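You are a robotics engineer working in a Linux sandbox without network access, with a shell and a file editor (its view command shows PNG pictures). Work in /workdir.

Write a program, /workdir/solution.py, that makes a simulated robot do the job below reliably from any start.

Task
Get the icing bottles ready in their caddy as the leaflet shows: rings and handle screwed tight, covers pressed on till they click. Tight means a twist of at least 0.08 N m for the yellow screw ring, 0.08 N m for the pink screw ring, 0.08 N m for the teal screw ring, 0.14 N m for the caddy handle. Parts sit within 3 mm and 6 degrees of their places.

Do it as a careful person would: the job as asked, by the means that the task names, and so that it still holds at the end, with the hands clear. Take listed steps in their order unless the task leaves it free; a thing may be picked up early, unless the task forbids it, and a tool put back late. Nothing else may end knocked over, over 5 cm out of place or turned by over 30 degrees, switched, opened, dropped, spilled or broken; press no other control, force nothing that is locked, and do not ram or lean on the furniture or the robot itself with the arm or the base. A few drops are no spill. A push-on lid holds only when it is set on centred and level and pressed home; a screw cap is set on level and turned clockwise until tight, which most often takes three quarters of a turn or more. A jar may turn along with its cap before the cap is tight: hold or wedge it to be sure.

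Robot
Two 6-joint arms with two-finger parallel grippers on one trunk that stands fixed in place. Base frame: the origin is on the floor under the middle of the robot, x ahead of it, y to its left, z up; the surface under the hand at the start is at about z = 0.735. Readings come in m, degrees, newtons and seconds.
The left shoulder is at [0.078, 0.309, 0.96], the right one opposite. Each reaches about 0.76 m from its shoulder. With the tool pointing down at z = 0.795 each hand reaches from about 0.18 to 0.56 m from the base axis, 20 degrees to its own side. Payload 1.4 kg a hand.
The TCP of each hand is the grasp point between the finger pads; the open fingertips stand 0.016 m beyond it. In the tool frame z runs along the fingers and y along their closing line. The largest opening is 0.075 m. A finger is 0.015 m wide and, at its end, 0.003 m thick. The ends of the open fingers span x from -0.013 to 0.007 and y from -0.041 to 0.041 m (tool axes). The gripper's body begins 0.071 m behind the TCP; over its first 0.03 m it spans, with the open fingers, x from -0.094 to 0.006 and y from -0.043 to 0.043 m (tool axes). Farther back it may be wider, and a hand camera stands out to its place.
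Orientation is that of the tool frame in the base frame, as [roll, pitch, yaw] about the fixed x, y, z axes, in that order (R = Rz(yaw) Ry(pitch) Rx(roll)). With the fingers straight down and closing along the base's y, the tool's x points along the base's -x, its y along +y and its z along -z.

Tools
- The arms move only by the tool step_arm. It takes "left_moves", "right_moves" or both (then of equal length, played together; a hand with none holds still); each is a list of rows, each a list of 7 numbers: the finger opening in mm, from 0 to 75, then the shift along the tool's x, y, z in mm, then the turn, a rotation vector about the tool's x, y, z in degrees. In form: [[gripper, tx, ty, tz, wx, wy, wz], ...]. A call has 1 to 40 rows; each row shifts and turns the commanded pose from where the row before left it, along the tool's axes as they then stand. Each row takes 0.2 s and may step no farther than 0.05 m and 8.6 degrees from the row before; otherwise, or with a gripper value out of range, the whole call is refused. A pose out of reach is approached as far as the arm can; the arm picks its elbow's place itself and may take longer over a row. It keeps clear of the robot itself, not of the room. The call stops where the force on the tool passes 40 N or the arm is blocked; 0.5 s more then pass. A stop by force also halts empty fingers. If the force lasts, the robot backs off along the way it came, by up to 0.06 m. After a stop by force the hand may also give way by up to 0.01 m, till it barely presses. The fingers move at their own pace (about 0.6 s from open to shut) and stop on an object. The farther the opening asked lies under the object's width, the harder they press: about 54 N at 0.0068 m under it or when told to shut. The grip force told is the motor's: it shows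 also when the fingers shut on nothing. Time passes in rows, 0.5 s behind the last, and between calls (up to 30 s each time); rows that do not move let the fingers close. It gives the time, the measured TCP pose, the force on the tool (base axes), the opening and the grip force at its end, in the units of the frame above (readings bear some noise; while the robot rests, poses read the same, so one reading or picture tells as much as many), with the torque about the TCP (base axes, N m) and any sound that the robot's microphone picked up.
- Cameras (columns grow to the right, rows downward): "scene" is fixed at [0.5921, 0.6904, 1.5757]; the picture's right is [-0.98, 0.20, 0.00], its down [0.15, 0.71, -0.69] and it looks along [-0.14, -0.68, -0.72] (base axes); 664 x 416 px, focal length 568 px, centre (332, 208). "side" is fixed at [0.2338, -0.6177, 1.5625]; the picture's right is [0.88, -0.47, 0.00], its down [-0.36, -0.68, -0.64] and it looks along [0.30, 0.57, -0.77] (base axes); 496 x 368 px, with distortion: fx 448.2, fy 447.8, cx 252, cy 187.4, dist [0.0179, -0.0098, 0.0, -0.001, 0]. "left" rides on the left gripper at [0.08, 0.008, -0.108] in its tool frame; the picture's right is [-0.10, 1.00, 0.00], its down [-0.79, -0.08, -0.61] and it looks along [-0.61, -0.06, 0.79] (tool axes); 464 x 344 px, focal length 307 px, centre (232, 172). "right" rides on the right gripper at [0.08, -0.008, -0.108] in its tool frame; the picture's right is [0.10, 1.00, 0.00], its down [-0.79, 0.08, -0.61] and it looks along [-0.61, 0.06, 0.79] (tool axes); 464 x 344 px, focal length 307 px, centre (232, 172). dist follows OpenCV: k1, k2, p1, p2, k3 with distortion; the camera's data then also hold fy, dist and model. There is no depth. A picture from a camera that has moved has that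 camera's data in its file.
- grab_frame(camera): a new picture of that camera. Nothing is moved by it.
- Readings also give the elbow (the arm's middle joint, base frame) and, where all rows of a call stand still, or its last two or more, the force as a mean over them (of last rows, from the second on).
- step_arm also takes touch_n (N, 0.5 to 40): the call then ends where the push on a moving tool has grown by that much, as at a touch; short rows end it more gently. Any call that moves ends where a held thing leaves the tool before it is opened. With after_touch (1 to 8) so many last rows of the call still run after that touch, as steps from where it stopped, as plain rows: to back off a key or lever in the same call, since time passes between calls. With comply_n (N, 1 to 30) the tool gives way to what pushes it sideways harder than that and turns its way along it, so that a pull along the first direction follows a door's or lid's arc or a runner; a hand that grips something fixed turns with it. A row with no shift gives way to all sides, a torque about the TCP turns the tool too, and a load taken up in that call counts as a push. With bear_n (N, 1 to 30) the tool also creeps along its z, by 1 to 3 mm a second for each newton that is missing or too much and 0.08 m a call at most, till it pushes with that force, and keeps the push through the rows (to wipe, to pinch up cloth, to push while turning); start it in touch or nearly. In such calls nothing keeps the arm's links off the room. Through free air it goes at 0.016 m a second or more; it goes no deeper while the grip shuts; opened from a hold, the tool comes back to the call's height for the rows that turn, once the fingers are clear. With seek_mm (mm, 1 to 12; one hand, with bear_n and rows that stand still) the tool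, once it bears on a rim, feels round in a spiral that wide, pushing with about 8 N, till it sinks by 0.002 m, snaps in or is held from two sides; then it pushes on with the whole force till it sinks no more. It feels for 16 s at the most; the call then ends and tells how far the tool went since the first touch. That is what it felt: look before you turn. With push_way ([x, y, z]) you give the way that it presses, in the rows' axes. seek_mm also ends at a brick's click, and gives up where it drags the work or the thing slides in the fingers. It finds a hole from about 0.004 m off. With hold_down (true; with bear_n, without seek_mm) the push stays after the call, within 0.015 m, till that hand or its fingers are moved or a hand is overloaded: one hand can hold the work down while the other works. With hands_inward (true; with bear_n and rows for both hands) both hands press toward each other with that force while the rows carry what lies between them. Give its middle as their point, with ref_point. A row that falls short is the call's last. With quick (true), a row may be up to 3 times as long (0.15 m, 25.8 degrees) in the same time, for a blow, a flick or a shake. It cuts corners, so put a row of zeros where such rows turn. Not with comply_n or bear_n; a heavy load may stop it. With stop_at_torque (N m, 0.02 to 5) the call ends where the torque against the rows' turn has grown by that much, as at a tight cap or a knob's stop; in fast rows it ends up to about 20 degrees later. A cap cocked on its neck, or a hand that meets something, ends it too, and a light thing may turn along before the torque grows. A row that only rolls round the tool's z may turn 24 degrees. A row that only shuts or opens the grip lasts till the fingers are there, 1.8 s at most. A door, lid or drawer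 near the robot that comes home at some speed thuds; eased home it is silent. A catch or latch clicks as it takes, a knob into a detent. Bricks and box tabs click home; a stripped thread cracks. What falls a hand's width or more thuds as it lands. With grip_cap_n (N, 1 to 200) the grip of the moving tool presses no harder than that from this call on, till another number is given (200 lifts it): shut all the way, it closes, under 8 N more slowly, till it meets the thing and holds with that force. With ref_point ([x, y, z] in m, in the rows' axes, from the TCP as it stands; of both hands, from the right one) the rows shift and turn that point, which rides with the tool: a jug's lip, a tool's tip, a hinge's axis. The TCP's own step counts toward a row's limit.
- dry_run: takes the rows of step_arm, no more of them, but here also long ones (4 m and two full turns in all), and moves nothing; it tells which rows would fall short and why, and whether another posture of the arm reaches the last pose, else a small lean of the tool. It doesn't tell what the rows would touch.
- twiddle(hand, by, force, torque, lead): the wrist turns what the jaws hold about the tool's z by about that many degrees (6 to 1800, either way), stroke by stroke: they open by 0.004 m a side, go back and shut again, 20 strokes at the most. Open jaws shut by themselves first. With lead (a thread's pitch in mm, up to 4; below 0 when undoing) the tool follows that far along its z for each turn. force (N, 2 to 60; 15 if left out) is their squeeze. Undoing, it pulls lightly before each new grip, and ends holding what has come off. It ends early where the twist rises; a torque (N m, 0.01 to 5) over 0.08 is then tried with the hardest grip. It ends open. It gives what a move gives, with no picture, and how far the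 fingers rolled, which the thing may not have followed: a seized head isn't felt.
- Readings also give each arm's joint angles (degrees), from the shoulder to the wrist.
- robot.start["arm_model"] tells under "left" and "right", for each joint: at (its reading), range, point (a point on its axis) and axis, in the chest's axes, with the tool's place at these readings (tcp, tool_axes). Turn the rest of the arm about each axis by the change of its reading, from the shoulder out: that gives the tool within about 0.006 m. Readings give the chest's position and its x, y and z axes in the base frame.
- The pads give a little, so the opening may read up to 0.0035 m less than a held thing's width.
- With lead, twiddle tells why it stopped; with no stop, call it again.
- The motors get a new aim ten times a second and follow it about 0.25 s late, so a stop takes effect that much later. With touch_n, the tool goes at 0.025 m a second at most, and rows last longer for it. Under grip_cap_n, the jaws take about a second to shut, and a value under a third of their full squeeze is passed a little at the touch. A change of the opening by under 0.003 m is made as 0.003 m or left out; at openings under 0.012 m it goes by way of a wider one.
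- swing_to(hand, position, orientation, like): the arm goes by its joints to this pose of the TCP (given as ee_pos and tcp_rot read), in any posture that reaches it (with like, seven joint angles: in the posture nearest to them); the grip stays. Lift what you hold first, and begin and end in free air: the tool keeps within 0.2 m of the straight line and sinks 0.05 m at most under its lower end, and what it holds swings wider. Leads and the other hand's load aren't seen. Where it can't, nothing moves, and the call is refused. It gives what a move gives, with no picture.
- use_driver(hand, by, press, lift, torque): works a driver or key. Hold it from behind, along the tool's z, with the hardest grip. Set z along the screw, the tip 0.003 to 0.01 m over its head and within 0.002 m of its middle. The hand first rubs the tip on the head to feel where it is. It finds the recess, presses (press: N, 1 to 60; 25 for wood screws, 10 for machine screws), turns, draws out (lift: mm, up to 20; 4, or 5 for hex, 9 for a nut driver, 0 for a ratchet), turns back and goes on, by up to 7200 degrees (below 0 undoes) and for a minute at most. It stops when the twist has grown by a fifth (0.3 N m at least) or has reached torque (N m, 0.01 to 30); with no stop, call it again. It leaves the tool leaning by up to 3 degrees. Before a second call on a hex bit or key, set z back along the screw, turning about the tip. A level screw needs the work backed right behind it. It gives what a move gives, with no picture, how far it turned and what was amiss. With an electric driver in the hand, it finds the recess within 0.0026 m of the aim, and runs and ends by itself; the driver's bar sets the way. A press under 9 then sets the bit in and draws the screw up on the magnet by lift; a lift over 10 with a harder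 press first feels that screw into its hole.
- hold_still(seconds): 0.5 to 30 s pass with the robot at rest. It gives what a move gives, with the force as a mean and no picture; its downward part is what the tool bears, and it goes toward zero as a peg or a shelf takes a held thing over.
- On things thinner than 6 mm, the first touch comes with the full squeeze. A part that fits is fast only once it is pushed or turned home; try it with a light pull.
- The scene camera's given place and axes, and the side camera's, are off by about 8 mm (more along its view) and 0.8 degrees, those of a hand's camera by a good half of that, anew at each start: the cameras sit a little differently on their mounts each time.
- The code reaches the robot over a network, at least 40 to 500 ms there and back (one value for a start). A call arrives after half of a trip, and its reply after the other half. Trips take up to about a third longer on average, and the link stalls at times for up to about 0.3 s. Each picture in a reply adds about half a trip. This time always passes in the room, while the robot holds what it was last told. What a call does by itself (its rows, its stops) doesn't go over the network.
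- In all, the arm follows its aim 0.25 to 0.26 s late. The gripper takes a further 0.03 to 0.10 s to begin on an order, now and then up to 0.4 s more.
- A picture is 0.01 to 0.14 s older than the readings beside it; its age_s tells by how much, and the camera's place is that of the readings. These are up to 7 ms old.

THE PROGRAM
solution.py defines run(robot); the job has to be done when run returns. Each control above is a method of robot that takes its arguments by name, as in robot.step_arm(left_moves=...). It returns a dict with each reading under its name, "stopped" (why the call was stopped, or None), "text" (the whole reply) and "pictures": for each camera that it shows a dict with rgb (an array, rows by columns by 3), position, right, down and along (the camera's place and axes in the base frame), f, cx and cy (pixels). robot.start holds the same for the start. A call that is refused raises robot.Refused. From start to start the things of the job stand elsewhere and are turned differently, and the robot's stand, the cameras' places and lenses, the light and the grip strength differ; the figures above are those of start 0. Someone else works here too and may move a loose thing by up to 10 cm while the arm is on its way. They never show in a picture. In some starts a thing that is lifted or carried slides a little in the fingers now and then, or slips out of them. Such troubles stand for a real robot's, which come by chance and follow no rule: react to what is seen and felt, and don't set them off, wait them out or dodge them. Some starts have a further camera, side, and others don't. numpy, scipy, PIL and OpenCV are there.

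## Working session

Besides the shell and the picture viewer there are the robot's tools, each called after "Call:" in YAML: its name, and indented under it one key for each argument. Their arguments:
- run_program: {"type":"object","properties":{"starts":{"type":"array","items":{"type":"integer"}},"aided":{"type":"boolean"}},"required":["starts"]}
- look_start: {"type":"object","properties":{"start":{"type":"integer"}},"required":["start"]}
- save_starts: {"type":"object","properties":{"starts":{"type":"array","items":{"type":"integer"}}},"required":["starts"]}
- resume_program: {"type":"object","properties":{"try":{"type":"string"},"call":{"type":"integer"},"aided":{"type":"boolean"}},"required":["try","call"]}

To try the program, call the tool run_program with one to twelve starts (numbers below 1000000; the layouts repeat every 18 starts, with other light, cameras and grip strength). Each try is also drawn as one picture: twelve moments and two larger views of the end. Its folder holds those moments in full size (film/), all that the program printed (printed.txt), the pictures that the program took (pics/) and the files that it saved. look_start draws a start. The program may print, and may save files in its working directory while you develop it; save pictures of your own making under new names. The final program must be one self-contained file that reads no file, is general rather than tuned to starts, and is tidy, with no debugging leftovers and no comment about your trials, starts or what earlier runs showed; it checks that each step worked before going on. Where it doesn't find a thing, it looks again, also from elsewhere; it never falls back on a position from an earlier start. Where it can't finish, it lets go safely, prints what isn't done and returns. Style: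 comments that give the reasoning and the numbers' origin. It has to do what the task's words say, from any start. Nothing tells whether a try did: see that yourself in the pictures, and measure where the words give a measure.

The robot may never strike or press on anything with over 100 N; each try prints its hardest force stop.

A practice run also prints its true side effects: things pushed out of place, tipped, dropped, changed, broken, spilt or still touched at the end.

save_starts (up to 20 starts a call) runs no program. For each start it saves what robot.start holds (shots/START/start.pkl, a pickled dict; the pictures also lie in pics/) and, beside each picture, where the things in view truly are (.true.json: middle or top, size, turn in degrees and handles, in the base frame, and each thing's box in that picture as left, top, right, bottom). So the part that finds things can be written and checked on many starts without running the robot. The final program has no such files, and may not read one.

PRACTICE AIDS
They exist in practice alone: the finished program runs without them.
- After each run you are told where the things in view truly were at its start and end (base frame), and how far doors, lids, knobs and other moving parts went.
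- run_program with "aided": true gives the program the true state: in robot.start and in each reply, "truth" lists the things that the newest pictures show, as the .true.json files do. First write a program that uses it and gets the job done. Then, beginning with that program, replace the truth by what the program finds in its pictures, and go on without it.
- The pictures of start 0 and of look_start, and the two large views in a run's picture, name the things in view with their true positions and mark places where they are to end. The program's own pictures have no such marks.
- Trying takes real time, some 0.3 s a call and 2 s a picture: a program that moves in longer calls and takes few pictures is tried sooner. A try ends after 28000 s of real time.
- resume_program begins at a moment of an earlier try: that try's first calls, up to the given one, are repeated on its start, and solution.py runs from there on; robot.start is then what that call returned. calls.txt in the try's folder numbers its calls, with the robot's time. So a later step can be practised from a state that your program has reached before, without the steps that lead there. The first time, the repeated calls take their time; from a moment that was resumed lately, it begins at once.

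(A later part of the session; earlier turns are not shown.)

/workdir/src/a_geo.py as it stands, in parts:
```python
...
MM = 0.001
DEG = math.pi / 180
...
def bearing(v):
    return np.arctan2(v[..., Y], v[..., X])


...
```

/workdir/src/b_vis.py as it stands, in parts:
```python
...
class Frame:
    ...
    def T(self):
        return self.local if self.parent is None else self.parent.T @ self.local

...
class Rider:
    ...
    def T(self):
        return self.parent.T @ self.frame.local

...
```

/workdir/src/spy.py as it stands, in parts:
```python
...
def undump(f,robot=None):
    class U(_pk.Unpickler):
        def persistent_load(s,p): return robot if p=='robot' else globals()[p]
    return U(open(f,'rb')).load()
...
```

```bash
cd /workdir && for s in 300 301 302 303 304 305 306 307 308 309 310 311; do echo "## $s"; awk '/^== step/{st=$3" "$4" "$5} /TROUBLE|NO ENTRY|find |Traceback|Error/{print st,":",substr($0,1,190)}' runs/022_start$s/say.txt; done
```

```text
## 300
0 teal bottle : TROUBLE the teal bottle is not where it was [None, None] -
0 teal bottle :   find teal bottle [('0.45', 0, array([627.0,  27.8, 785.6])), ('0.23', 1, array([653.3,  10.5, 756.9])), ('0.14', 1, array([651.1,  48.9, 757.0]))] -
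## 301
## 302
## 303
0 pink bottle :   NO ENTRY
12 handle t :   NO ENTRY
12 handle t :   NO ENTRY
## 304
12 handle t :   NO ENTRY
## 305
8 teal ring : TROUBLE the teal ring is not where it was [None, None] -
8 teal ring :   find teal ring [('0.73', 0, array([ 311.1, -238.7,  743.1])), ('0.00', 0, array([725.4,   3.4, 743.0])), ('0.00', 2, array([708.7,  -0.1, 751.2]))] -
9 cover t : TROUBLE the cover is not where it was [None, None] -
9 cover t :   find cover [('0.73', 0, array([ 312.9, -376.9,  745.3])), ('0.24', 0, array([ 563.4, -231.2,  745.2])), ('0.10', 0, array([ 342.1, -510.9,  745.2]))] -
13 brush t : TROUBLE the right arm was stopped on its way: None [None, None] -
## 306
5 nozzle t : TROUBLE the nozzle is not where it was [None, None] -
5 nozzle t :   find nozzle [('0.55', 0, array([ 605.7, -226.4,  751.8])), ('0.20', 1, array([ 494.4, -395.9,  743.2])), ('0.11', 1, array([ 516.2, -416.2,  743.2]))] -
## 307
8 teal ring : TROUBLE the teal ring is not where it was [None, None] -
8 teal ring :   find teal ring [('0.75', 0, array([ 402.6, -226.7,  742.8]))] -
12 handle t :   NO ENTRY
## 308
5 nozzle t : TROUBLE the nozzle is not where it was [None, None] -
5 nozzle t :   find nozzle [('0.63', 0, array([393.5, -76.7, 751.9])), ('0.20', 1, array([399.8, -93.1, 743.2])), ('0.15', 1, array([371.9, -76.5, 743.2]))] -
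10 cover t : TROUBLE the right arm was stopped on its way: stopped in row 9 (right hand): the held thing left the tool; the commanded pose is now the measured one ['stopped in row 9 (right hand): the hel
10 cover t :   find cover [('0.65', 0, array([ 452.9, -218.1,  745.6])), ('0.20', 0, array([408.7, 261.6, 745.2])), ('0.06', 0, array([ 428.1, -423.1,  745.2]))] -
## 309
## 310
4 nozzle t : TROUBLE the nozzle is not where it was ['stopped in row 7 (left hand): the held thing left the tool; the commanded pose is now the measured one', 'stopped in row 7 (left hand): the held thin
4 nozzle t :   find nozzle [('0.62', 0, array([445.6, -44.9, 751.8])), ('0.17', 1, array([496.7,  -2.1, 743.2])), ('0.15', 1, array([496.3, -25.9, 743.2]))] -
## 311
5 nozzle t :   NO ENTRY
13 brush t :   NO ENTRY
```

View /workdir/runs/022_start310/film.png

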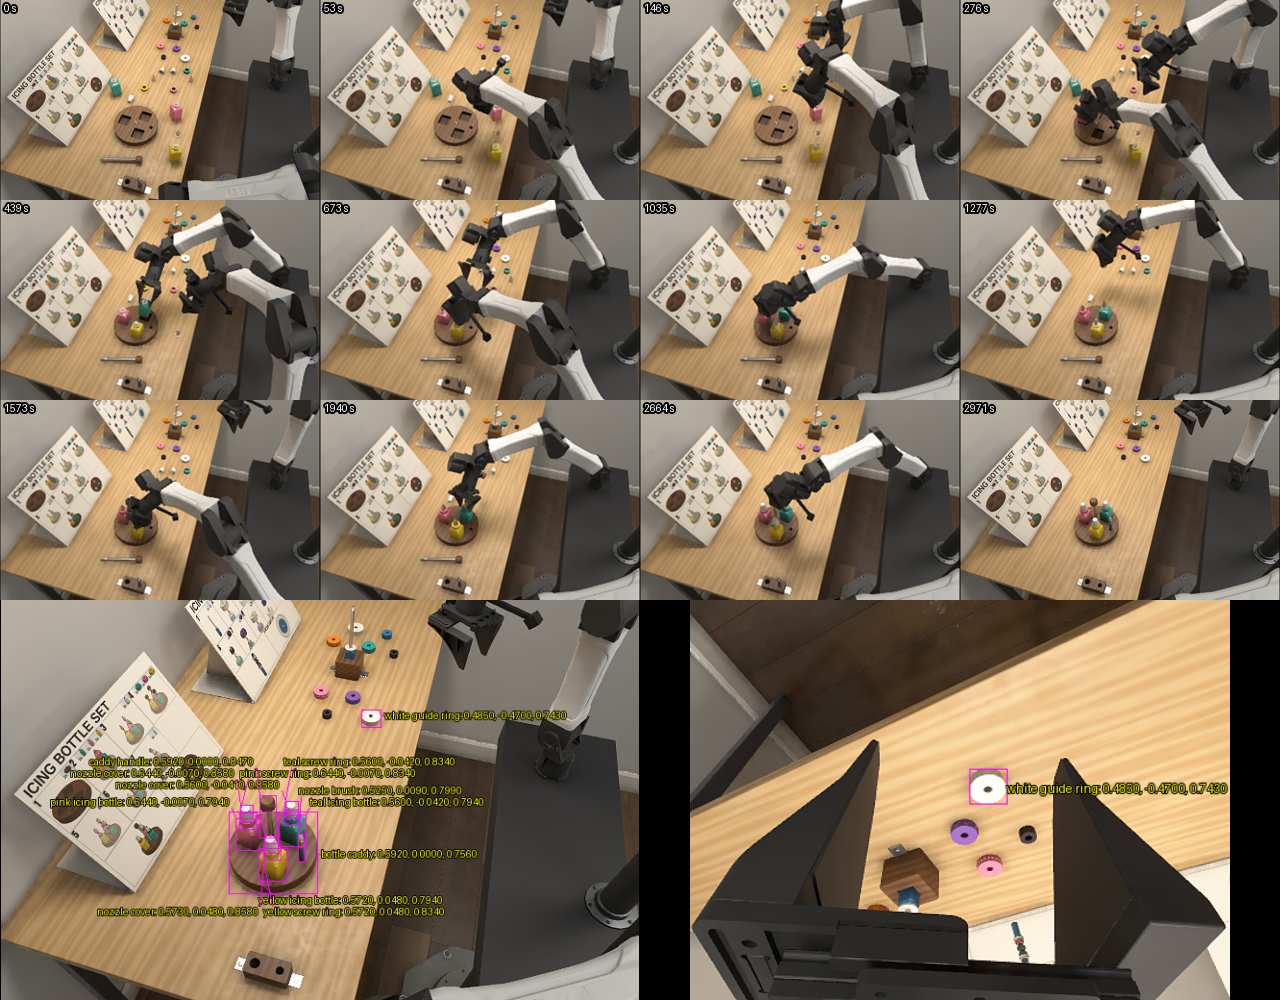

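```bash
cd /workdir && echo 310; awk '/^== step 4/,/^== step 5/' runs/022_start310/say.txt | cut -c1-170 | head -30; echo 308; awk '/^== step 10/,/^== step 11/' runs/022_start308/say.txt | cut -c1-170 | head -30; echo 305; awk '/^== step 13/,0' runs/022_start305/say.txt | cut -c1-170 | head -40
```

```text
310
== step 4 nozzle t 559 call 315
pick nozzle left lean 28 cost 1.5 rest None
   fit@320 noz 0.36(117) fix [-0.0 -0.0 -0.2] | err -
   fit@322 noz 0.35(121) fix [-0.0  0.2 -0.2] | err -
   fit@324 noz 0.39(129) fix [ 0.0 -0.1 -0.1] | err -
  at [0.8 0.7 1.7] [-0.9  0.4  0.7]
  grip width 20.0 of 18.0 force 14.5
TROUBLE the nozzle is not where it was ['stopped in row 7 (left hand): the held thing left the tool; the commanded pose is now the measured one', 'stopped in row 7 (left 
  find nozzle [('0.62', 0, array([445.6, -44.9, 751.8])), ('0.17', 1, array([496.7,  -2.1, 743.2])), ('0.15', 1, array([496.3, -25.9, 743.2]))] -
pick nozzle left lean 28 cost 1.6 rest None
   fit@350 noz 0.37(118) fix [0.0 0.4 0.4] | err -
   fit@352 noz 0.37(122) fix [-0.0 -0.5  0.5] | err -
   fit@354 noz 0.41(129) fix [0.2 0.2 0.4] | err -
  at [-0.5 -1.1  1.5] [-1.2  1.5  1.0]
   fit@359 noz 0.40(90) fix [ 0.0 -0.0  0.0] | err -
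  in hand [-1.3  0.1 -0.7  0.0 -0.1 -0.0] width 17.8 0.38
  lead 0 [1.0 inf] [1.0 inf]
  watch d 0.33 angle 65 az -137 elev 10 shown 0.75 arm 0.0 cost 7.0
  watch d 0.30 angle 101 az -97 elev 10 shown 0.75 arm 0.0 cost 6.0
   fit@370 noz 0.52(25)/0.19(21)/0.45(86) cad 0.39(22)/0.47(68)/0.45(58) bot 0.54(90)/0.46(112)/0.37(147) fix [-0.0  0.3 -0.1] [ 0.2  0.3 -0.2] [-0.0  0.7  1.1] | err -
  in hand [-2.9  0.0  0.1  0.0 -0.3 -0.0] width 17.8 0.41
  over [ 3.6 -3.6 17.6 -0.3 -0.4  0.6]
   fit@376 noz 0.39(21)/0.44(24)/0.46(89) cad 0.49(67)/0.45(22)/0.50(97) bot 0.45(112)/0.48(96)/0.35(142) fix [ 0.3  0.6 -0.1] [-0.0 -0.4  0.1] [-0.4 -1.2  0.3] | err -
  in hand [-1.7  0.0  0.3 -0.1  1.3  0.0] width 17.8 0.43
  over [-2.0  0.5  5.6  1.6  1.1 -0.2]
   fit@381 noz 0.41(25)/0.25(21)/0.46(89) cad 0.42(21)/0.45(66)/0.53(92) bot 0.47(97)/0.47(112)/0.32(140) fix [-0.1 -0.4  0.0] [ 0.3  0.3 -0.1] [-0.8  1.0  0.1] | err -
  in hand [-1.8  0.1  0.4 -0.2  1.1  0.1] width 17.8 0.40
  over [ 2.7  0.8  4.4  0.3 -0.2  0.0]
  dropped True [ 1.0 -0.5  1.0 -0.0  0.3 -0.3] [-1.2  0.6 -0.1] -
  slid [ 1.2 -0.3  1.4 -0.1  0.2  0.3] [-2.9  1.9 -0.5] -
308
== step 10 cover t 2099 call 891
pick cover right lean 49 cost 5.4 rest None
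   fit@894 cov 0.34(93) fix [ 1.3 -0.1  1.2] | err -
   fit@896 cov 0.31(89) fix [ 1.5 -0.1  1.3] | err -
   fit@898 cov 0.38(87) fix [1.4 0.1 1.1] | err -
  at [0.8 0.4 2.3] [ 0.0  0.3 -0.2]
   fit@904 cov 0.55(66) fix [0.0 0.0 0.0] | err -
  in hand [-1.5  0.1 -2.7  0.2 -1.5  0.3] width 24.2 0.51
TROUBLE the right arm was stopped on its way: stopped in row 9 (right hand): the held thing left the tool; the commanded pose is now the measured one ['stopped in row 9 (
  find cover [('0.65', 0, array([ 452.9, -218.1,  745.6])), ('0.20', 0, array([408.7, 261.6, 745.2])), ('0.06', 0, array([ 428.1, -423.1,  745.2]))] -
pick cover right lean 3 cost 6.0 rest 0
   fit@921 cov 0.48(137) fix [-0.0 -0.0  1.6] | err -
   fit@923 cov 0.49(146) fix [ 0.1 -0.3  1.9] | err -
   fit@925 cov 0.47(160) fix [0.0 0.2 1.8] | err -
  at [ 1.2 -0.3  0.6] [-0.2  0.4  0.2]
   fit@931 cov 0.57(150) fix [0.0 0.0 0.0] | err -
  in hand [-1.1 -0.1 -1.9 -0.0  0.6 -0.1] width 24.2 0.55
   fit@934 cov 0.57(149) fix [0.0 0.0 0.0] | err -
  in hand [-1.2 -0.1 -1.7 -0.0  0.5 -0.1] width 24.2 0.54
  put down [-0.4  0.9 -0.1] [-4.9 -0.6  3.7] [-1.5 -0.7  9.0]
   fit@938 cov 0.31(137) fix [ 0.2 -0.1  1.3] | err -
pick cover right lean 33 cost 3.1 rest None
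   fit@942 cov 0.36(86) fix [0.2 0.0 0.4] | err -
   fit@944 cov 0.39(94) fix [-0.1  0.0  0.2] | err -
   fit@946 cov 0.34(105) fix [-0.1 -0.0  0.3] | err -
  at [-2.0 -0.2 -1.6] [-1.0  0.6  2.2]
   fit@951 cov 0.49(95) fix [-0.0  0.0  0.0] | err -
  in hand [ 2.0 -0.0 -1.2 -0.2  1.7  0.4] width 24.0 0.46
  watch d 0.30 angle 97 az 107 elev 16 shown 0.75 arm 0.0 cost 5.7
   fit@959 cov 0.49(35)/0.53(95) cad 0.49(12)/0.00(0) bot 0.49(38)/0.00(0) noz 0.55(32)/0.33(81) rin 0.39(54)/0.50(53) fix [ 0.3 -0.9  0.2] [0.9 0.2 1.8] | err -
305
== step 13 brush t 2882 call 1106
pick brush left lean 16 cost 1.4 rest None
   fit@1109 bru 0.41(64) fix [0.4 0.1 0.3] | err -
   fit@1111 bru 0.41(72) fix [-0.1  0.0  0.1] | err -
   fit@1113 bru 0.27(95) fix [0.2 0.1 0.4] | err -
  at [1.6 0.1 1.0] [-0.8  0.8  0.3]
   fit@1118 bru 0.45(92) fix [-0.0  0.0 -0.0] | err -
  in hand [ 1.1 -0.2 -2.2  0.0  1.5  0.0] width 11.2 0.43
  lead 1 [inf 0.9] [inf 0.9]
  watch d 0.45 angle 67 az -128 elev 22 shown 1.00 arm 0.0 cost 6.0
  watch d 0.33 angle 78 az -88 elev 10 shown 1.00 arm 0.0 cost 5.1
TROUBLE the right arm was stopped on its way: None [None, None] -
  lead 1 [inf 1.6] [inf 1.6]
  watch d 0.45 angle 67 az -128 elev 22 shown 1.00 arm 0.0 cost 5.9
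  watch d 0.36 angle 59 az -87 elev 28 shown 1.00 arm 0.0 cost 5.3
   fit@1142 bru 0.47(76)/0.58(44)/0.41(98) cad 0.35(193)/0.29(174)/0.53(129) fix [0.4 0.2 0.1] [-0.3  0.1 -0.4] [ 1.0 -1.0  1.3] | err -
  in hand [ 2.1 -0.0 -3.3  0.0  0.9  0.0] width 11.2 0.45
  over [ 1.7 -5.7 17.2  0.6 -0.4  0.5]
   fit@1147 bru 0.58(44)/0.52(74)/0.43(98) cad 0.31(169)/0.37(192)/0.57(140) fix [-0.4 -0.1 -0.2] [0.6 0.6 0.1] [-0.1 -0.4  1.0] | err -
  in hand [ 2.2  0.0 -3.5  0.0  1.0  0.0] width 11.2 0.48
  over [ 1.6  0.4  7.4 -0.1 -0.3 -0.3]
  dropped True [-0.1  0.8 -1.5 -0.4 -0.3 -0.3] [-0.3  1.4 -0.3] -
  slid [-0.9  0.6 12.1 -0.5  0.2  0.0] [ 0.4 -0.5 -0.7] -
  entered [-0.7  0.4  2.5 -0.1  0.1 -0.1] [ 0.1 -1.2 -0.3] -
   fit@1158 bru 0.49(50)/0.57(30)/0.45(76) cad 0.34(186)/0.30(166)/0.54(102) fix [-0.0  0.6  0.4] [-0.4 -0.0 -0.3] [0.1 0.3 0.4] | err -
  in hand [ 2.4 -0.0 -3.8  0.2  0.7  0.1] width 11.2 0.47
  seen [-0.8  0.9  3.5  0.1 -0.1  0.0]
  watch d 0.44 angle 80 az -128 elev 18 shown 1.00 arm 0.0 cost 4.5
   fit@1162 bru 0.49(71)/0.41(71) cad 0.32(165)/0.52(97) fix [-0.2 -0.0 -0.1] [-0.4  0.2  0.4] | err -
  final [-1.1  0.8  2.2 -0.4 -0.2 -0.0] 0.44 -
```

```bash
cd /workdir && cat > x1.py <<'E'
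from r3 import *
for s in sys.argv[1:]:
    out=[]
    for f in sorted(glob.glob(f'/workdir/runs/{s}/ck*')):
        room=undump(f); c=room.parts[0]
        out.append('%s:%.0f,%.0f,%.1f'%(os.path.basename(f)[2:4],c.T[0,3]/MM,c.T[1,3]/MM,bearing(c.T[:3,0])/DEG))
    print(s,' '.join(out))
E
python3 x1.py 022_start310; for s in 300 301 302 303 304 305 306 307 308 309 310 311; do echo "## $s"; awk '/^== step/{if(p)print st,p2,"|",p1,"|",p; p="";p1="";p2=""; st=$3" "$4" "$5} /   turn/{p2=p1;p1=p;p=$2" tw"$8" M"$6}' runs/022_start$s/say.txt; done
```

```text
022_start310 00:595,-2,-92.0 01:594,-2,-92.2 02:594,-2,-92.4 03:595,-1,-91.9 04:594,-2,-92.2 05:594,-3,-92.1 06:595,-2,-92.2 07:594,-2,-92.4 08:594,-1,-93.4 09:592,-1,-97.0 10:592,-1,-96.9 11:591,-0,-97.9 12:592,-1,-97.8 13:591,-1,-97.7
## 300
6 teal ring 1760 tw0.10 M0.09 | 1780 tw0.20 M0.20 | 1800 tw0.29 M0.25
7 yellow ring 1720 tw0.14 M0.14 | 1740 tw0.26 M0.27 | 1760 tw0.28 M0.31
8 pink ring 1700 tw0.21 M0.24 | 1720 tw0.26 M0.28 | 1740 tw0.13 M0.11
12 handle t 1420 tw0.07 M0.03 | 1440 tw0.20 M0.18 | 1460 tw0.22 M0.17
## 301
6 pink ring 1695 tw0.13 M0.09 | 1715 tw0.31 M0.30 | 1730 tw0.26 M0.27
7 teal ring 1700 tw0.20 M0.20 | 1720 tw0.19 M0.17 | 1740 tw0.27 M0.27
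8 yellow ring 1720 tw0.14 M0.13 | 1740 tw0.25 M0.23 | 1760 tw0.22 M0.19
12 handle t 1440 tw0.14 M0.13 | 1460 tw0.23 M0.22 | 1480 tw0.22 M0.23
## 302
6 pink ring 1695 tw0.13 M0.13 | 1715 tw0.37 M0.43 | 1730 tw0.21 M0.26
7 yellow ring 1700 tw0.13 M0.12 | 1720 tw0.35 M0.34 | 1740 tw0.19 M0.18
8 teal ring 1700 tw0.15 M0.15 | 1720 tw0.18 M0.17 | 1740 tw0.19 M0.21
12 handle t 1420 tw0.04 M0.01 | 1440 tw0.19 M0.20 | 1460 tw0.25 M0.23
## 303
6 pink ring 1730 tw0.08 M0.13 | 1750 tw0.22 M0.20 | 1770 tw0.22 M0.25
7 yellow ring 1700 tw0.16 M0.14 | 1720 tw0.21 M0.20 | 1740 tw0.30 M0.28
8 teal ring 1695 tw0.16 M0.16 | 1700 tw0.19 M0.20 | 1720 tw0.31 M0.28
12 handle t 1420 tw0.08 M0.08 | 1440 tw0.18 M0.18 | 1460 tw0.27 M0.26
## 304
6 pink ring 1690 tw0.03 M0.04 | 1710 tw0.20 M0.21 | 1730 tw0.30 M0.32
7 teal ring 1675 tw0.07 M0.04 | 1695 tw0.17 M0.16 | 1715 tw0.32 M0.34
8 yellow ring 1700 tw0.16 M0.17 | 1720 tw0.18 M0.18 | 1740 tw0.23 M0.22
12 handle t 1420 tw0.02 M-0.03 | 1440 tw0.19 M0.20 | 1460 tw0.38 M0.44
## 305
6 pink ring 1695 tw0.11 M0.11 | 1715 tw0.38 M0.43 | 1730 tw0.09 M0.11
7 yellow ring 1695 tw0.14 M0.13 | 1715 tw0.16 M0.16 | 1730 tw0.40 M0.42
8 teal ring 1700 tw0.35 M0.34 | 1720 tw0.15 M0.13 | 1740 tw0.32 M0.30
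12 handle t 1440 tw0.14 M0.13 | 1460 tw0.36 M0.37 | 1480 tw0.27 M0.29
## 306
6 pink ring 1695 tw0.09 M0.06 | 1715 tw0.25 M0.27 | 1730 tw0.08 M0.09
7 yellow ring 1695 tw0.19 M0.19 | 1700 tw0.18 M0.18 | 1720 tw0.18 M0.15
8 teal ring 1695 tw0.14 M0.14 | 1715 tw0.41 M0.41 | 1730 tw0.24 M0.24
12 handle t 1420 tw0.07 M0.03 | 1440 tw0.17 M0.12 | 1460 tw0.26 M0.23
## 307
6 pink ring 1700 tw0.18 M0.20 | 1720 tw0.34 M0.34 | 1740 tw0.11 M0.06
7 yellow ring 1700 tw0.20 M0.21 | 1720 tw0.15 M0.14 | 1740 tw0.31 M0.27
8 teal ring 1700 tw0.16 M0.19 | 1720 tw0.15 M0.12 | 1740 tw0.25 M0.23
12 handle t 1420 tw0.05 M0.02 | 1440 tw0.22 M0.22 | 1460 tw0.27 M0.25
## 308
6 pink ring 1690 tw0.10 M0.08 | 1710 tw0.28 M0.31 | 1730 tw0.13 M0.15
7 teal ring 1695 tw0.13 M0.15 | 1715 tw0.13 M0.10 | 1735 tw0.16 M0.14
8 yellow ring 1715 tw0.39 M0.41 | 1730 tw0.15 M0.14 | 1750 tw0.33 M0.35
12 handle t 1490 tw0.28 M0.31 | 1510 tw0.32 M0.36 | 1530 tw0.26 M0.29
## 309
6 pink ring 1730 tw0.12 M0.11 | 1750 tw0.36 M0.35 | 1770 tw0.23 M0.21
7 teal ring 1740 tw0.11 M0.13 | 1760 tw0.21 M0.17 | 1780 tw0.30 M0.28
8 yellow ring 1700 tw0.16 M0.15 | 1720 tw0.30 M0.33 | 1740 tw0.17 M0.13
12 handle t 1420 tw0.07 M0.05 | 1440 tw0.20 M0.21 | 1460 tw0.27 M0.24
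## 310
6 pink ring 1730 tw0.25 M0.30 | 1750 tw0.33 M0.41 | 1770 tw0.31 M0.39
7 yellow ring 1690 tw0.10 M0.12 | 1710 tw0.44 M0.48 | 1730 tw0.27 M0.28
8 teal ring 1690 tw0.10 M0.10 | 1710 tw0.17 M0.19 | 1730 tw0.31 M0.32
12 handle t 1490 tw0.24 M0.29 | 1510 tw0.21 M0.20 | 1530 tw0.26 M0.29
## 311
6 pink ring 1695 tw0.11 M0.11 | 1715 tw0.28 M0.32 | 1730 tw0.17 M0.24
7 teal ring 1695 tw0.11 M0.10 | 1715 tw0.28 M0.29 | 1730 tw0.19 M0.20
8 yellow ring 1700 tw0.17 M0.16 | 1720 tw0.24 M0.23 | 1740 tw0.28 M0.25
12 handle t 1420 tw0.08 M0.06 | 1440 tw0.17 M0.13 | 1460 tw0.35 M0.35
```

```bash
cd /workdir && ls runs | sed 's/_start.*//' | uniq -c; for d in runs/018_start*; do echo "## $d"; awk '/^== step 12/,/^== step 13/' $d/say.txt | grep '   turn' | tail -5 | cut -c1-150; done 2>/dev/null | head -90
```

```text
      1 002
      1 003
      3 004
      4 005
     12 006
      2 007
      1 008
      2 009
      1 010
      9 011
      2 012
      6 013
      1 014
      1 015
     12 016
      1 017
     12 018
     12 019
     12 022
## runs/018_start1
   turn 1370 trail 0.7 M 0.02 twist 0.06 [-2.0  0.5  0.6] [-1.3  0.2 -1.5] y-11 t0 foot 30 3] y-90 t0 foot 0 
   turn 1400 trail 0.7 M 0.04 twist 0.07 [ 0.2 -0.0  0.9] [-1.3  0.2 -1.6] y-40 t0 foot 30 3] y-90 t0 foot 0 
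   turn 1420 trail 0.4 M 0.05 twist 0.05 [0.7 0.1 0.3] [-1.3  0.2 -1.7] y-60 t0 foot 30 3] y-90 t0 foot 0 
   turn 1440 trail 1.3 M 0.17 twist 0.18 [-0.1 -0.3 -0.7] [-1.3  0.2 -1.8] y-79 t0 foot 30 3] y-90 t0 foot 0 
   turn 1460 trail 2.0 M 0.26 twist 0.28 [-0.5 -0.3  0.0] [-1.3  0.2 -1.8] y-96 t0 foot 30 3] y-90 t0 foot 0 
## runs/018_start10
   turn 1370 trail 0.7 M 0.04 twist 0.07 [-0.2 -0.1  1.0] [-0.8  2.0 -1.4] y-117 t0 foot 30 2] y-88 t0 foot 0 
   turn 1400 trail 0.4 M 0.05 twist 0.06 [0.8 0.9 1.2] [-0.8  2.0 -1.5] y-146 t0 foot 30 2] y-88 t0 foot 0 
   turn 1420 trail 0.5 M -0.01 twist 0.03 [0.0 0.1 0.4] [-0.8  2.0 -1.6] y-166 t0 foot 30 2] y-88 t0 foot 0 
   turn 1440 trail 1.3 M 0.14 twist 0.17 [ 0.5  0.3 -0.8] [-0.8  2.0 -1.7] y175 t0 foot 30 2] y-88 t0 foot 0 
   turn 1460 trail 2.0 M 0.37 twist 0.34 [-0.0  0.2  0.5] [-0.8  2.0 -1.7] y160 t0 foot 30 2] y-88 t0 foot 0 
## runs/018_start13
## runs/018_start14
   turn 1370 trail 0.6 M 0.09 twist 0.09 [ 0.3 -0.2  1.0] [-0.7 -0.3 -1.2] y-104 t0 foot 30 9] y-94 t0 foot 0 
   turn 1400 trail 0.6 M 0.04 twist 0.07 [0.4 0.3 0.5] [-0.7 -0.3 -1.3] y-134 t0 foot 30 9] y-94 t0 foot 0 
   turn 1420 trail 0.4 M 0.06 twist 0.06 [0.6 0.2 0.4] [-0.7 -0.3 -1.4] y-154 t0 foot 30 9] y-94 t0 foot 0 
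   turn 1440 trail 1.4 M 0.15 twist 0.18 [ 0.4 -0.1 -1.0] [-0.7 -0.3 -1.4] y-173 t0 foot 30 9] y-94 t0 foot 0 
   turn 1460 trail 1.3 M 0.14 twist 0.17 [ 0.6 -0.1  0.4] [-0.7 -0.3 -1.4] y175 t0 foot 30 9] y-94 t0 foot 0 
## runs/018_start15
   turn 1370 trail 0.5 M 0.05 twist 0.06 [0.7 0.3 0.6] [ 1.2 -0.4 -1.0] y-37 t0 foot 30 8] y-90 t0 foot 0 
   turn 1400 trail 0.6 M 0.04 twist 0.07 [0.4 0.8 1.1] [ 1.2 -0.4 -1.2] y-66 t0 foot 30 8] y-90 t0 foot 0 
   turn 1420 trail 0.5 M 0.06 twist 0.06 [0.4 1.2 0.1] [ 1.2 -0.4 -1.2] y-86 t0 foot 30 8] y-90 t0 foot 0 
   turn 1440 trail 1.2 M 0.15 twist 0.16 [ 0.9  1.4 -0.3] [ 1.2 -0.4 -1.3] y-104 t0 foot 30 8] y-90 t0 foot 0 
   turn 1460 trail 1.9 M 0.29 twist 0.29 [0.2 1.2 0.2] [ 1.2 -0.4 -1.3] y-119 t0 foot 30 8] y-90 t0 foot 0 
## runs/018_start16
   turn 1400 trail 0.6 M 0.06 twist 0.07 [1.3 0.4 0.1] [ 0.4 -0.8 -1.3] y-107 t0 foot 30 0] y-89 t0 foot 0 
   turn 1420 trail 0.3 M 0.03 twist 0.04 [ 0.7 -0.1  0.1] [ 0.4 -0.8 -1.4] y-127 t0 foot 30 0] y-89 t0 foot 0 
   turn 1440 trail 0.9 M 0.18 twist 0.15 [ 0.6 -0.3  0.0] [ 0.4 -0.8 -1.5] y-146 t0 foot 30 0] y-89 t0 foot 0 
   turn 1460 trail 1.7 M 0.32 twist 0.29 [ 0.7  0.0 -0.3] [ 0.4 -0.8 -1.5] y-160 t0 foot 30 0] y-89 t0 foot 0 
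   turn 1480 trail 1.6 M 0.39 twist 0.31 [ 0.2  1.0 -0.1] [ 0.4 -0.8 -1.5] y-160 t0 foot 30 0] y-89 t0 foot 0 
## runs/018_start17
   turn 1400 trail 0.6 M 0.07 twist 0.08 [0.2 0.5 0.6] [ 0.5  0.1 -1.1] y-151 t0 foot 30 8] y-93 t0 foot 0 
   turn 1420 trail 0.4 M 0.05 twist 0.06 [ 0.6  0.8 -0.0] [ 0.5  0.1 -1.2] y-171 t0 foot 30 8] y-93 t0 foot 0 
   turn 1440 trail 1.2 M 0.12 twist 0.15 [ 0.8  0.9 -0.7] [ 0.5  0.1 -1.3] y170 t0 foot 30 8] y-93 t0 foot 0 
   turn 1460 trail 2.0 M 0.32 twist 0.31 [0.1 0.8 0.4] [ 0.5  0.1 -1.3] y155 t0 foot 30 8] y-93 t0 foot 0 
   turn 1480 trail 1.7 M 0.28 twist 0.26 [-0.7  0.8  0.3] [ 0.5  0.1 -1.3] y155 t0 foot 30 8] y-93 t0 foot 0 
## runs/018_start2
   turn 1460 trail 1.6 M 0.25 twist 0.25 [ 1.0 -0.7 -0.5] [ 0.2 -0.6 -1.4] y171 t0 foot 30 9] y-90 t0 foot 0 
   turn 1480 trail 1.1 M 0.15 twist 0.16 [1.1 0.5 0.1] [ 0.2 -0.6 -1.4] y169 t0 foot 30 9] y-90 t0 foot 0 
   turn 1490 trail 1.6 M 0.31 twist 0.27 [0.0 0.9 0.2] [ 0.2 -0.6 -1.4] y168 t0 foot 30 9] y-90 t0 foot 0 
   turn 1510 trail 1.8 M 0.27 twist 0.27 [-1.0  0.0  1.1] [ 0.2 -0.6 -1.4] y168 t0 foot 30 9] y-90 t0 foot 0 
   turn 1530 trail 1.4 M 0.18 twist 0.19 [-1.6  0.9  0.5] [ 0.2 -0.6 -1.4] y168 t0 foot 30 9] y-90 t0 foot 0 
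## runs/018_start4
## runs/018_start5
## runs/018_start7
## runs/018_start8
```

View /workdir/start0/pics/000_scene.png

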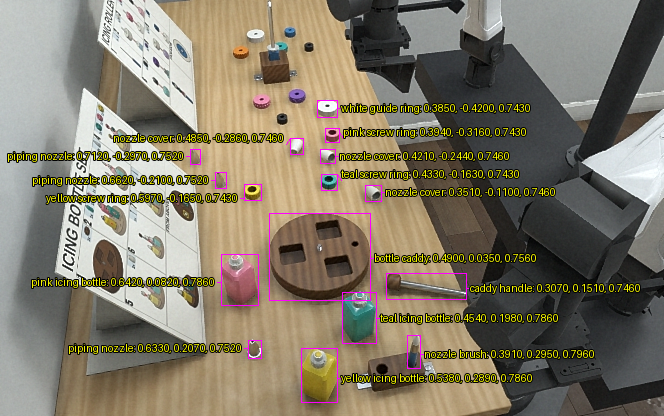

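```bash
cd /workdir && cat src/a_geo.py src/c_arm.py
```

```text
import math
from contextlib import contextmanager
from itertools import combinations, islice, product

import cv2
import numpy as np
from scipy.optimize import least_squares
from scipy.spatial import ConvexHull
from scipy.spatial.transform import Rotation

MM = 0.001
DEG = math.pi / 180
TABLE_Z = 0.735
UP = np.array([0.0, 0.0, 1.0])
X, Y, Z = 0, 1, 2


class Trouble(Exception):
    """A step didn't work out; it is tried anew from what a fresh look shows."""


# ---------------------------------------------------------------- poses (4x4, also in stacks)

def unit(v):
    return np.asarray(v, float) / np.linalg.norm(v, axis=-1, keepdims=True)


def norm(v):
    return np.linalg.norm(v, axis=-1)


def wrap(angle, period=2 * math.pi):
    return (angle + period / 2) % period - period / 2


def shift(x=0, y=0, z=0):
    T = np.zeros(np.broadcast(x, y, z).shape + (4, 4)) + np.eye(4)
    T[..., X, 3], T[..., Y, 3], T[..., Z, 3] = x, y, z
    return T


def turn(axis, angle):
    T = np.zeros(np.shape(angle) + (4, 4)) + np.eye(4)
    i, j = (axis + 1) % 3, (axis + 2) % 3
    T[..., i, i] = T[..., j, j] = np.cos(angle)
    T[..., j, i] = np.sin(angle)
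    T[..., i, j] = -T[..., j, i]
    return T


def nudge(step):
    """The pose for a shift and a rotation vector."""
    T = shift(*step[:3])
    T[:3, :3] = cv2.Rodrigues(np.asarray(step[3:], float))[0]
    return T


def step_of(T):
    """The shift and the rotation vector of a pose."""
    return np.concatenate([T[..., :3, 3], Rotation.from_matrix(T[..., :3, :3]).as_rotvec()], -1)


def inv(T):
    return np.linalg.inv(T)


def apply(T, points):
    origin = T[..., :3, 3] if np.ndim(points) == 1 else T[..., None, :3, 3]
    return np.asarray(points) @ T[..., :3, :3].swapaxes(-1, -2) + origin


def grid(*axes):
    """Every combination of the given values, as one flat array per axis."""
    return [a.ravel() for a in np.meshgrid(*axes, indexing="ij")]


def bearing(v):
    return np.arctan2(v[..., Y], v[..., X])


TOOL_DOWN = turn(Y, math.pi)


def leaning(heading, lean):
    """The tool with its closing line level and its fingers leaning from straight down toward heading."""
    return turn(Z, heading) @ turn(Y, -np.asarray(lean)) @ TOOL_DOWN


# ---------------------------------------------------------------- the arms' kinematics

# Link sizes and joint ranges as robot.start["arm_model"] gives them.
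UPPER, FORE, FORE_BEND = 0.264, math.hypot(0.245, 0.06), math.atan2(0.06, 0.245)
LOW = np.radians([-148, -88, 2, -88, 2, -118])
HIGH = np.radians([173, 118, 175, 88, 178, 118])
TURRET, SHOULDER, ELBOW, PITCH, SWING, ROLL = range(6)


def bend_for(span):
    """The angle between upper arm and forearm that puts the wrist so far from the shoulder; NaN if none does."""
    cosine = (span ** 2 - UPPER ** 2 - FORE ** 2) / (2 * UPPER * FORE)
    return np.arccos(np.where(np.abs(cosine) <= 1, cosine, np.nan))


class Chain:
    """An arm's six joints. side is 1 for the right arm and -1 for the left."""

    def __init__(self, side):
        self.side, self.base, self.zero = side, shift(0.06, -0.3 * side, 0.96), np.zeros(6)
        self.tcp = np.array([-0.044, 0, -0.1663])

    def links(self, q):
        """The frames after each joint, and last the tool's."""
        s, q = self.side, q + self.zero
        frames = [self.base @ turn(Z, s * q[..., 0])]
        for link in (shift(0.02) @ turn(Y, q[..., 1]),
                     shift(0, 0, UPPER) @ turn(Y, q[..., 2] - math.pi / 2),
                     shift(0.245, 0, 0.06) @ turn(Y, q[..., 3] - math.pi / 2),
                     shift(0, 0, -0.074) @ turn(X, -s * (q[..., 4] - math.pi / 2)),
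                     turn(Z, -s * q[..., 5]),
                     shift(*self.tcp) @ TOOL_DOWN):
            frames.append(frames[-1] @ link)
        return frames

    def fk(self, q):
        return self.links(q)[-1]

    def ik(self, T):
        """Joint angles for a tool pose, elbow up; NaN where it is out of reach."""
        T = inv(self.base) @ T
        w = apply(T, self.tcp)
        azimuth = bearing(w)
        M = turn(Z, -azimuth) @ T @ TOOL_DOWN
        pitch = np.arctan2(M[..., 0, 2], M[..., 2, 2])
        swing = -np.arcsin(np.clip(M[..., 1, 2], -1, 1))
        roll = np.arctan2(M[..., 1, 0], M[..., 1, 1])
        out, up = norm(w[..., :2]) - 0.02 + 0.074 * np.sin(pitch), w[..., Z] + 0.074 * np.cos(pitch)
        bend = bend_for(np.hypot(out, up))
        shoulder = np.arctan2(out, up) - np.arctan2(FORE * np.sin(bend), UPPER + FORE * np.cos(bend))
        elbow, s = bend + FORE_BEND, self.side
        q = [s * azimuth, shoulder, elbow, math.pi + pitch - shoulder - elbow, math.pi / 2 - s * swing, -s * roll]
        return np.stack(q, -1) - self.zero

    def twists(self, q):
        """Motion of the tool per radian of each joint: rows 0-2 the shift at the origin, rows 3-5 the turn."""
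        frames, s = self.links(q), self.side
        axes = np.array([k * f[:3, i] for f, i, k in zip(frames, (Z, Y, Y, Y, X, Z), (s, 1, 1, 1, -s, -s))])
        return np.vstack([np.cross([f[:3, 3] for f in frames[:6]], axes).T, axes.T])

    def jacobian(self, q, point):
        """Shift of a point that rides on the tool (rows 0-2) and turn (rows 3-5), per radian of each joint."""
        twists = self.twists(q)
        return np.vstack([twists[:3] + np.cross(twists[3:].T, point).T, twists[3:]])


# ---------------------------------------------------------------- the hand

FULL_OPENING = 75 * MM
# The point between the pads (mm, tool axes) that is put on a part's axis: well inside the pads for a bottle, and
# 7 to 9 mm above the lowest corner of the fingers for things that are taken close over the table. At the edge of
# the arm's reach the fingertips alone have to do.
DEEP, SHALLOW, TIP, BRINK = (-4, 0, 2), (0.5, 0, 9), (2, 0, 13), (4.2, 0, 18.6)
PADS = np.multiply(SHALLOW, MM)
# A finger's outline as (x, thickness, z) in the tool's axes, mm, measured in the hand cameras' pictures.
FINGER_EDGE = [(-56.2, 2.7, -40), (-39.4, 1.55, -22), (-18, 0.1, 1.9), (-4.85, 0, 15.9), (6, 0, 16), (6, 2.8, 16),
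               (6.1, 7.55, -11), (6.3, 23.25, -49)]
FINGER_TIP = [(x, t, z) for xs, thick, z in (((-5, 6), 2.8, 16), ((-29.5, 6), 7.6, -11)) for x in xs for t in (0, thick)]
FINGER_ROOT = ([(x, t, -10) for x in (-29, 6.3) for t in (-0.3, 7.9)] + [(6.3, 23.5, -49), (-66, 2, -49)]
               + [(x, t, -72) for x in (-94, 6.3) for t in (-0.3, 23.5)])
PALM = Piece([(x, y, z) for x in (-94, 7) for y in (-48, 48) for z in (-61, -100)], None)


def hand_shape(opening):
    shape = [PALM]
    for s in (1, -1):
        edge, tip, root = ((np.array(points) + (0, opening / MM / 2, 0)) * (1, s, 1)
                           for points in (FINGER_EDGE[::s], FINGER_TIP, FINGER_ROOT))
        shape += [Piece(edge, "dark", line=True), Piece(tip, "dark"), Piece(root, None)]
    return shape


def camera_mount(side):
    along = unit([-0.6093, 0.0595 * side, 0.7907])
    right = unit(np.cross(along, UP))
    T = shift(0.08, -0.008 * side, -0.108)
    T[:3, :3] = np.column_stack([right, np.cross(along, right), along])
    return T


# For keeping clear of things the hand is a set of balls (x, y, z, radius). A finger is filled row by row:
# (z, x of its back edge, thickness). The palm, wrist and camera are drawn a few mm larger than they are.
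FINGER_BALLS = MM * np.array([
    (x, thick / 2, z, thick / 2)
    for z, back, thick in ((14.6, -5, 2.8), (9, -11.5, 4), (2, -18, 5.2), (-5, -24, 6.4), (-12, -30, 8), (-22, -39, 12),
                           (-35, -51, 17.5), (-49, -68, 23))
    for x in np.linspace(6 - thick / 2, back + thick / 2, math.ceil((6 - back - thick) / max(8.2, 1.2 * thick)) + 1)])
BODY_BALLS = MM * np.array(
    [(x, y, -81, 23) for x in (-74, -44, -14) for y in (-28, 0, 28)]
    + [(x, y, z, 12) for x in (-84, -4) for y in (-38, 38) for z in (-71, -90)]
    + [(-44, 0, z, 36) for z in (-120, -155, -190)]
    + [(x, 0, -120, 14) for x in (10, 35, 60)] + [(87, y, -117, 14) for y in (-7, 7)])


def finger_balls(opening):
    return np.vstack([(FINGER_BALLS + (0, opening / 2, 0, 0)) * (1, s, 1, 1) for s in (1, -1)])


def carried(T, balls):
    points = apply(T, balls[:, :3])
    return np.concatenate([points, np.broadcast_to(balls[:, 3:], points.shape[:-1] + (1,))], -1)


def arm_balls(chain, q):
    """Balls that cover the arm from the elbow to the palm."""
    frames = chain.links(q)
    forearm = np.array([(x, 0, 0.06, 0.045) for x in (0.02, 0.08, 0.135, 0.19, 0.245)])
    wrist = np.array([(0, 0, -0.04, 0.04), (0, 0, -0.074, 0.04)])
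    return np.concatenate([carried(frames[2], forearm), carried(frames[3], wrist), carried(frames[6], BODY_BALLS)], -2)


# ---------------------------------------------------------------- moving one arm

# Friction lets each joint rest anywhere within a band about its command, and a moving joint trails at the band's edge.
# The band's middle and half width, from commands set against readings: a constant part, and a part per N m of load.
BAND_MIDDLE = np.radians([(0, -0.16, -0.12, -0.05, 0, 0), (0, -0.014, 0, 0.16, 0, 0)])
BAND = np.radians([(0.45, 0.51, 1.12, 1.13, 1.05, 0.84), (0, 0.128, 0, 0.29, 0, 0)])
STIFFNESS = np.array([80.0, 80, 80, 10, 10, 10])
# Behind the motor, whose angle is read, each link has some play and sags under its weight (rad per N m).
PLAY = np.radians([0.185, 0.08, 0.015, 0.04, 0.135, 0.08])
SAG = np.radians([0, 0.066, 0.083, 0.344, 0.14, 0])
LINK_WEIGHTS = ((1, 13.7, (0, 0, 0.13)), (2, 9.8, (0.12, 0, 0.05)), (3, 4.4, (0, 0, -0.05)), (4, 3.9, (0, 0, -0.01)),
                (5, 5.9, (-0.005, 0, -0.08)))
ROW_SHIFT, ROW_TURN = 45 * MM, 8.2 * DEG


def weight_torques(chain, q):
    frames, twists = chain.links(q), chain.twists(q)
    torque = np.zeros(6)
    for k, weight, centre in LINK_WEIGHTS:
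        torque[:k + 1] += (twists.T @ np.r_[-UP, np.cross(apply(frames[k], centre), -UP)])[:k + 1] * weight
    return torque


def stretch(chain, q):
    """How far the wrist is from the arm's upright axis, in units of 0.33 m."""
    return norm((chain.links(q)[3] - chain.base)[..., :2, 3]) / 0.33


def paced(chain, path, speed=1.0):
    """One posture a row along a path, starting gently and ending slowly so that no joint coasts past its aim."""
    frames = chain.links(path)
    steps = step_of(inv(frames[6][:-1]) @ frames[6][1:])
    joint_steps = np.abs(np.diff(path, axis=0)) / (10 * DEG)
    # A stretched arm has more inertia and swings on after a stop, so its big joints go slower.
    big = np.maximum(norm(np.diff(frames[3][:, :3, 3], axis=0)) / ROW_SHIFT, joint_steps[:, :PITCH].max(1) / 1.5)
    rows = np.max([norm(steps[:, :3]) / ROW_SHIFT, norm(steps[:, 3:]) / ROW_TURN, joint_steps.max(1),
                   big * stretch(chain, path[1:]) ** 2 * min(1, 1.5 * speed)], 0)
    run = np.r_[0, np.cumsum(rows + 1e-9)]
    for n in range(1, 400):
        k = np.arange(n)
        strides = np.minimum(0.9 * speed, np.minimum(0.3 * 2.0 ** np.minimum(k, 9), 0.04 * 2.3 ** np.minimum(k[::-1], 9)))
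        if strides.sum() >= run[-1]:
            break
    at = np.cumsum(strides) / strides.sum() * run[-1]
    return np.column_stack([np.interp(at, run, joint) for joint in path.T])


class Arm:
    """One arm, steered joint by joint. q and T are the posture and the tool's pose as they truly are, not as read."""

    def __init__(self, robot, hand, side):
        self.robot, self.hand, self.side = robot, hand, side
        self.chain, self.plain = TrueChain(side), Chain(side)
        self.camera, self.gain = Frame(camera_mount(side), mm=(3, 3, 6), deg=0.4), np.ones(3)
        self.play, self.more_lag = np.zeros(6), np.zeros((2, 6))
        self.opening, self.load, self.load_width, self.sure, self.stopped = FULL_OPENING, None, 0.0, False, False
        self.partner, self.goal, self.bad_goals = None, None, []
        self.take_in(robot.start, np.eye(4))
        self.command = self.plain.fk(self.read)

    def take_in(self, reply, fix, reversal=None):
        """Note a reply. fix: what pictures added to the tool's pose. reversal: reading and play where joints last turned back."""
        self.reply, self.width = reply, reply[self.hand + "_width"]
        T = shift(*reply[self.hand + "_ee_pos"])
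        T[:3, :3] = Rotation.from_euler("xyz", reply[self.hand + "_tcp_rot"], degrees=True).as_matrix()
        self.read = self.plain.ik(T)
        if reversal is not None:
            self.play = np.clip(reversal[1] - (self.read - reversal[0]), -PLAY, PLAY)
        self.q = self.read + self.play + SAG * weight_torques(self.plain, self.read)
        self.tool = Frame(np.eye(4), Posture(self.chain, self.q), hand_shape(self.width), mm=1.0, deg=0.15)
        self.tool.local = fix
        if self.load:
            self.load.parent.parent = self.tool

    @property
    def T(self):
        return self.tool.T

    @property
    def in_hand(self):
        return self.load.parent.local @ self.load.local

    @property
    def force(self):
        return np.array(self.reply[self.hand + "_contact_force"])

    def send(self, goals, **options):
        """Command tool poses, one a row. Rows are relative and the robot rounds them, so their rounded sum is kept."""
        rows = []
        for goal in goals:
            step = step_of(inv(self.command) @ goal)
            for left in range(max(1, math.ceil(max(norm(step[:3]) / 0.049, norm(step[3:]) / (8.5 * DEG)))), 0, -1):
                step = step_of(inv(self.command) @ goal) / left
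                row = np.r_[(step[:3] / MM).round(1), (step[3:] / DEG).round(2)]
                rows.append([self.opening / MM] + row.tolist())
                self.command = self.command @ nudge(row * np.repeat([MM, DEG], 3))
        for first in range(0, len(rows), 40):
            try:
                reply = self.robot.step_arm(**{self.hand + "_moves": rows[first:first + 40]}, **options)
            except self.robot.Refused as refusal:
                self.stopped = True
                self.finish(self.robot.hold_still(seconds=0.5), None)
                raise Trouble(f"a move was refused: {refusal}")
            self.stopped = bool(reply["stopped"]) or "out of reach" in reply["text"]
            if self.stopped:
                break
        return reply

    def finish(self, reply, reversal):
        self.take_in(reply, self.tool.local, reversal)
        if self.stopped:
            # A stop moves the commands of both hands to about where they are.
            self.partner.take_in(reply, self.partner.tool.local)
            for arm in (self, self.partner):
                arm.command, arm.sure = arm.plain.fk(arm.read), False

    def drive(self, postures, bear=0.0, learn=False, **options):
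        """Go through postures, one a row, each joint commanded ahead by its lag. Returns whether nothing stopped it.

        bear is a downward force (N), for all rows or for each. With learn, what each joint ends short by is added to its lag.
        """
        if not self.sure:
            self.pin_command()
        q, read, play, way = self.q, self.read, self.play, np.zeros(6)
        reversal, commands = np.array([read, play]), []
        point = apply(inv(self.T), self.load.middle) if self.load else PADS
        lifts = (self.load.weight if self.load else 0) - np.broadcast_to(bear, len(postures))
        for goal, lift in zip(postures, lifts):
            # Starting or reversing a joint costs more error than a thirtieth of a degree gains.
            asked = ((goal - q) * way > 0) | (np.abs(goal - q) > 0.03 * DEG)
            new_way = np.where(asked, np.sign(goal - q), way)
            reversal = np.where(new_way != way, [read, play], reversal)
            way, q, play = new_way, np.where(asked, goal, q), np.where(asked, -PLAY * new_way, play)
            torque = weight_torques(self.plain, q)
            read = q - SAG * torque - play
            middle = read + BAND_MIDDLE[0] + BAND_MIDDLE[1] * torque
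            middle += lift * self.plain.jacobian(q, apply(self.plain.fk(q), point))[Z] / STIFFNESS
            lag = way * (BAND[0] + BAND[1] * np.abs(torque)) + ((way < 0) * self.more_lag[0] + (way > 0) * self.more_lag[1])
            commands.append(middle + lag)
        # Left at the edge of its band a joint slips on by fits, so the command ends well inside it.
        commands = np.clip(commands + [middle + 0.3 * lag] * 2, LOW + DEG, HIGH - DEG)
        commands[:, ELBOW] = np.maximum(commands[:, ELBOW], FORE_BEND + 3 * DEG)
        self.finish(self.send(self.plain.fk(commands), **options), reversal)
        if learn and not self.stopped:
            self.more_lag += np.clip(read - self.read, -0.6 * DEG, 0.6 * DEG) * np.array([way < 0, way > 0])
        return not self.stopped

    def pin_command(self):
        """Command the present posture absolutely, after which the commanded pose is known exactly."""
        T = self.plain.fk(self.read)
        orientation = Rotation.from_matrix(T[:3, :3]).as_euler("xyz", degrees=True)
        try:
            reply = self.robot.swing_to(hand=self.hand, position=T[:3, 3].tolist(), orientation=orientation.tolist(),
                                        like=np.degrees(np.insert(self.read, 2, 0)).tolist())
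        except self.robot.Refused:
            return
        self.command, self.sure, self.stopped = T, True, bool(reply["stopped"])
        self.finish(reply, (self.read, self.play))

    def aversion(self, q):
        """A cost for postures that are like one in which the present step has gone wrong."""
        return sum(2.0 * (np.abs(q - bad).max(-1) < 15 * DEG) for bad in self.bad_goals)

    def joints_for(self, T):
        return self.chain.ik(T @ inv(self.tool.local))

    def go(self, poses, speed, **options):
        """Take the tool straight from pose to pose, or as far as the arm reaches."""
        path = [self.T]
        for T in np.reshape(poses, (-1, 4, 4)):
            step = step_of(inv(path[-1]) @ T)
            n = math.ceil(max(norm(step[:3]) / (10 * MM), norm(step[3:]) / (3 * DEG), 1))
            path += [path[-1] @ nudge(step * k / n) for k in range(1, n + 1)]
        path = self.joints_for(np.array(path))
        path = path[np.cumsum(np.isnan(path).any(1)) == 0]
        return len(path) > 1 and self.drive(paced(self.chain, path, speed), **options)

    def press(self, force):
        """Bear down on what is between the pads, gradually, and ease off again."""
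        ramp_up = np.linspace(0, force, 2 + math.ceil(force / 4))[1:]
        forces = np.r_[ramp_up, force, force, ramp_up[::-1], 0]
        return self.drive([self.q] * len(forces), forces)

    def plan_drop(self, goal, point):
        """The turn of each joint that takes a point on the tool to where the goal has it, by shoulder and wrist alone."""
        joints, q = [SHOULDER, PITCH, SWING, ROLL], self.q.copy()
        for _ in range(3):
            T = self.chain.fk(q) @ self.tool.local
            miss = np.r_[apply(goal, point) - apply(T, point), step_of(goal @ inv(T))[5]]
            q[joints] += np.linalg.solve(self.chain.jacobian(q, apply(T, point))[np.ix_([0, 1, 2, 5], joints)], miss)
        return q - self.q

    def line_up(self, goal, point, tolerance):
        """Set the wrist so that lowering the shoulder alone will take a point on the tool to its goal.

        The big joints move in jumps worth some millimetres. The wrist's land within 0.1 degree after a short run-up.
        """
        way = np.zeros(6)
        for _ in range(6):
            change = self.plan_drop(goal, point) * (np.arange(6) >= PITCH)
            lever = norm(self.chain.jacobian(self.q, apply(self.T, point))[:2].T)
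            change *= np.abs(change) * np.maximum(lever, 0.04) > tolerance
            if not change.any():
                return True
            way = np.where(way == 0, np.sign(change), way)
            back = np.where(change == 0, 0, way * np.minimum(way * change - DEG, 0))
            run_up = [back / 2, back, back] * bool(back.any())
            ease = [back + (change - back) * k for k in (0.04, 0.4, 0.75, 0.92, 1)]
            if not self.drive(self.q + np.array(run_up + ease), learn=True):
                break
        return False

    def drop(self, goal, point, **options):
        """Lower the shoulder alone until the point is level with its goal."""
        change = self.plan_drop(goal, point) * (np.arange(6) == SHOULDER)
        return self.drive(paced(self.chain, self.q + np.array([0 * change, change]), 0.1), **options)

    def settle(self):
        """Wait until the arm has stopped swinging."""
        for _ in range(4):
            before = self.T
            self.take_in(self.robot.hold_still(seconds=0.5), self.tool.local, (self.read, self.play))
            if norm((self.T - before)[:3, 3]) < 0.5 * MM:
                break

    def set_fingers(self, opening, **options):
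        self.opening = opening
        self.finish(self.send([self.command] * 3, **options), (self.read, self.play))

    def snap(self):
        data = self.robot.grab_frame(camera=self.hand)["pictures"][self.hand]
        return Picture(data, Rider(self.camera, self.tool), [self.tool], self.gain)
```

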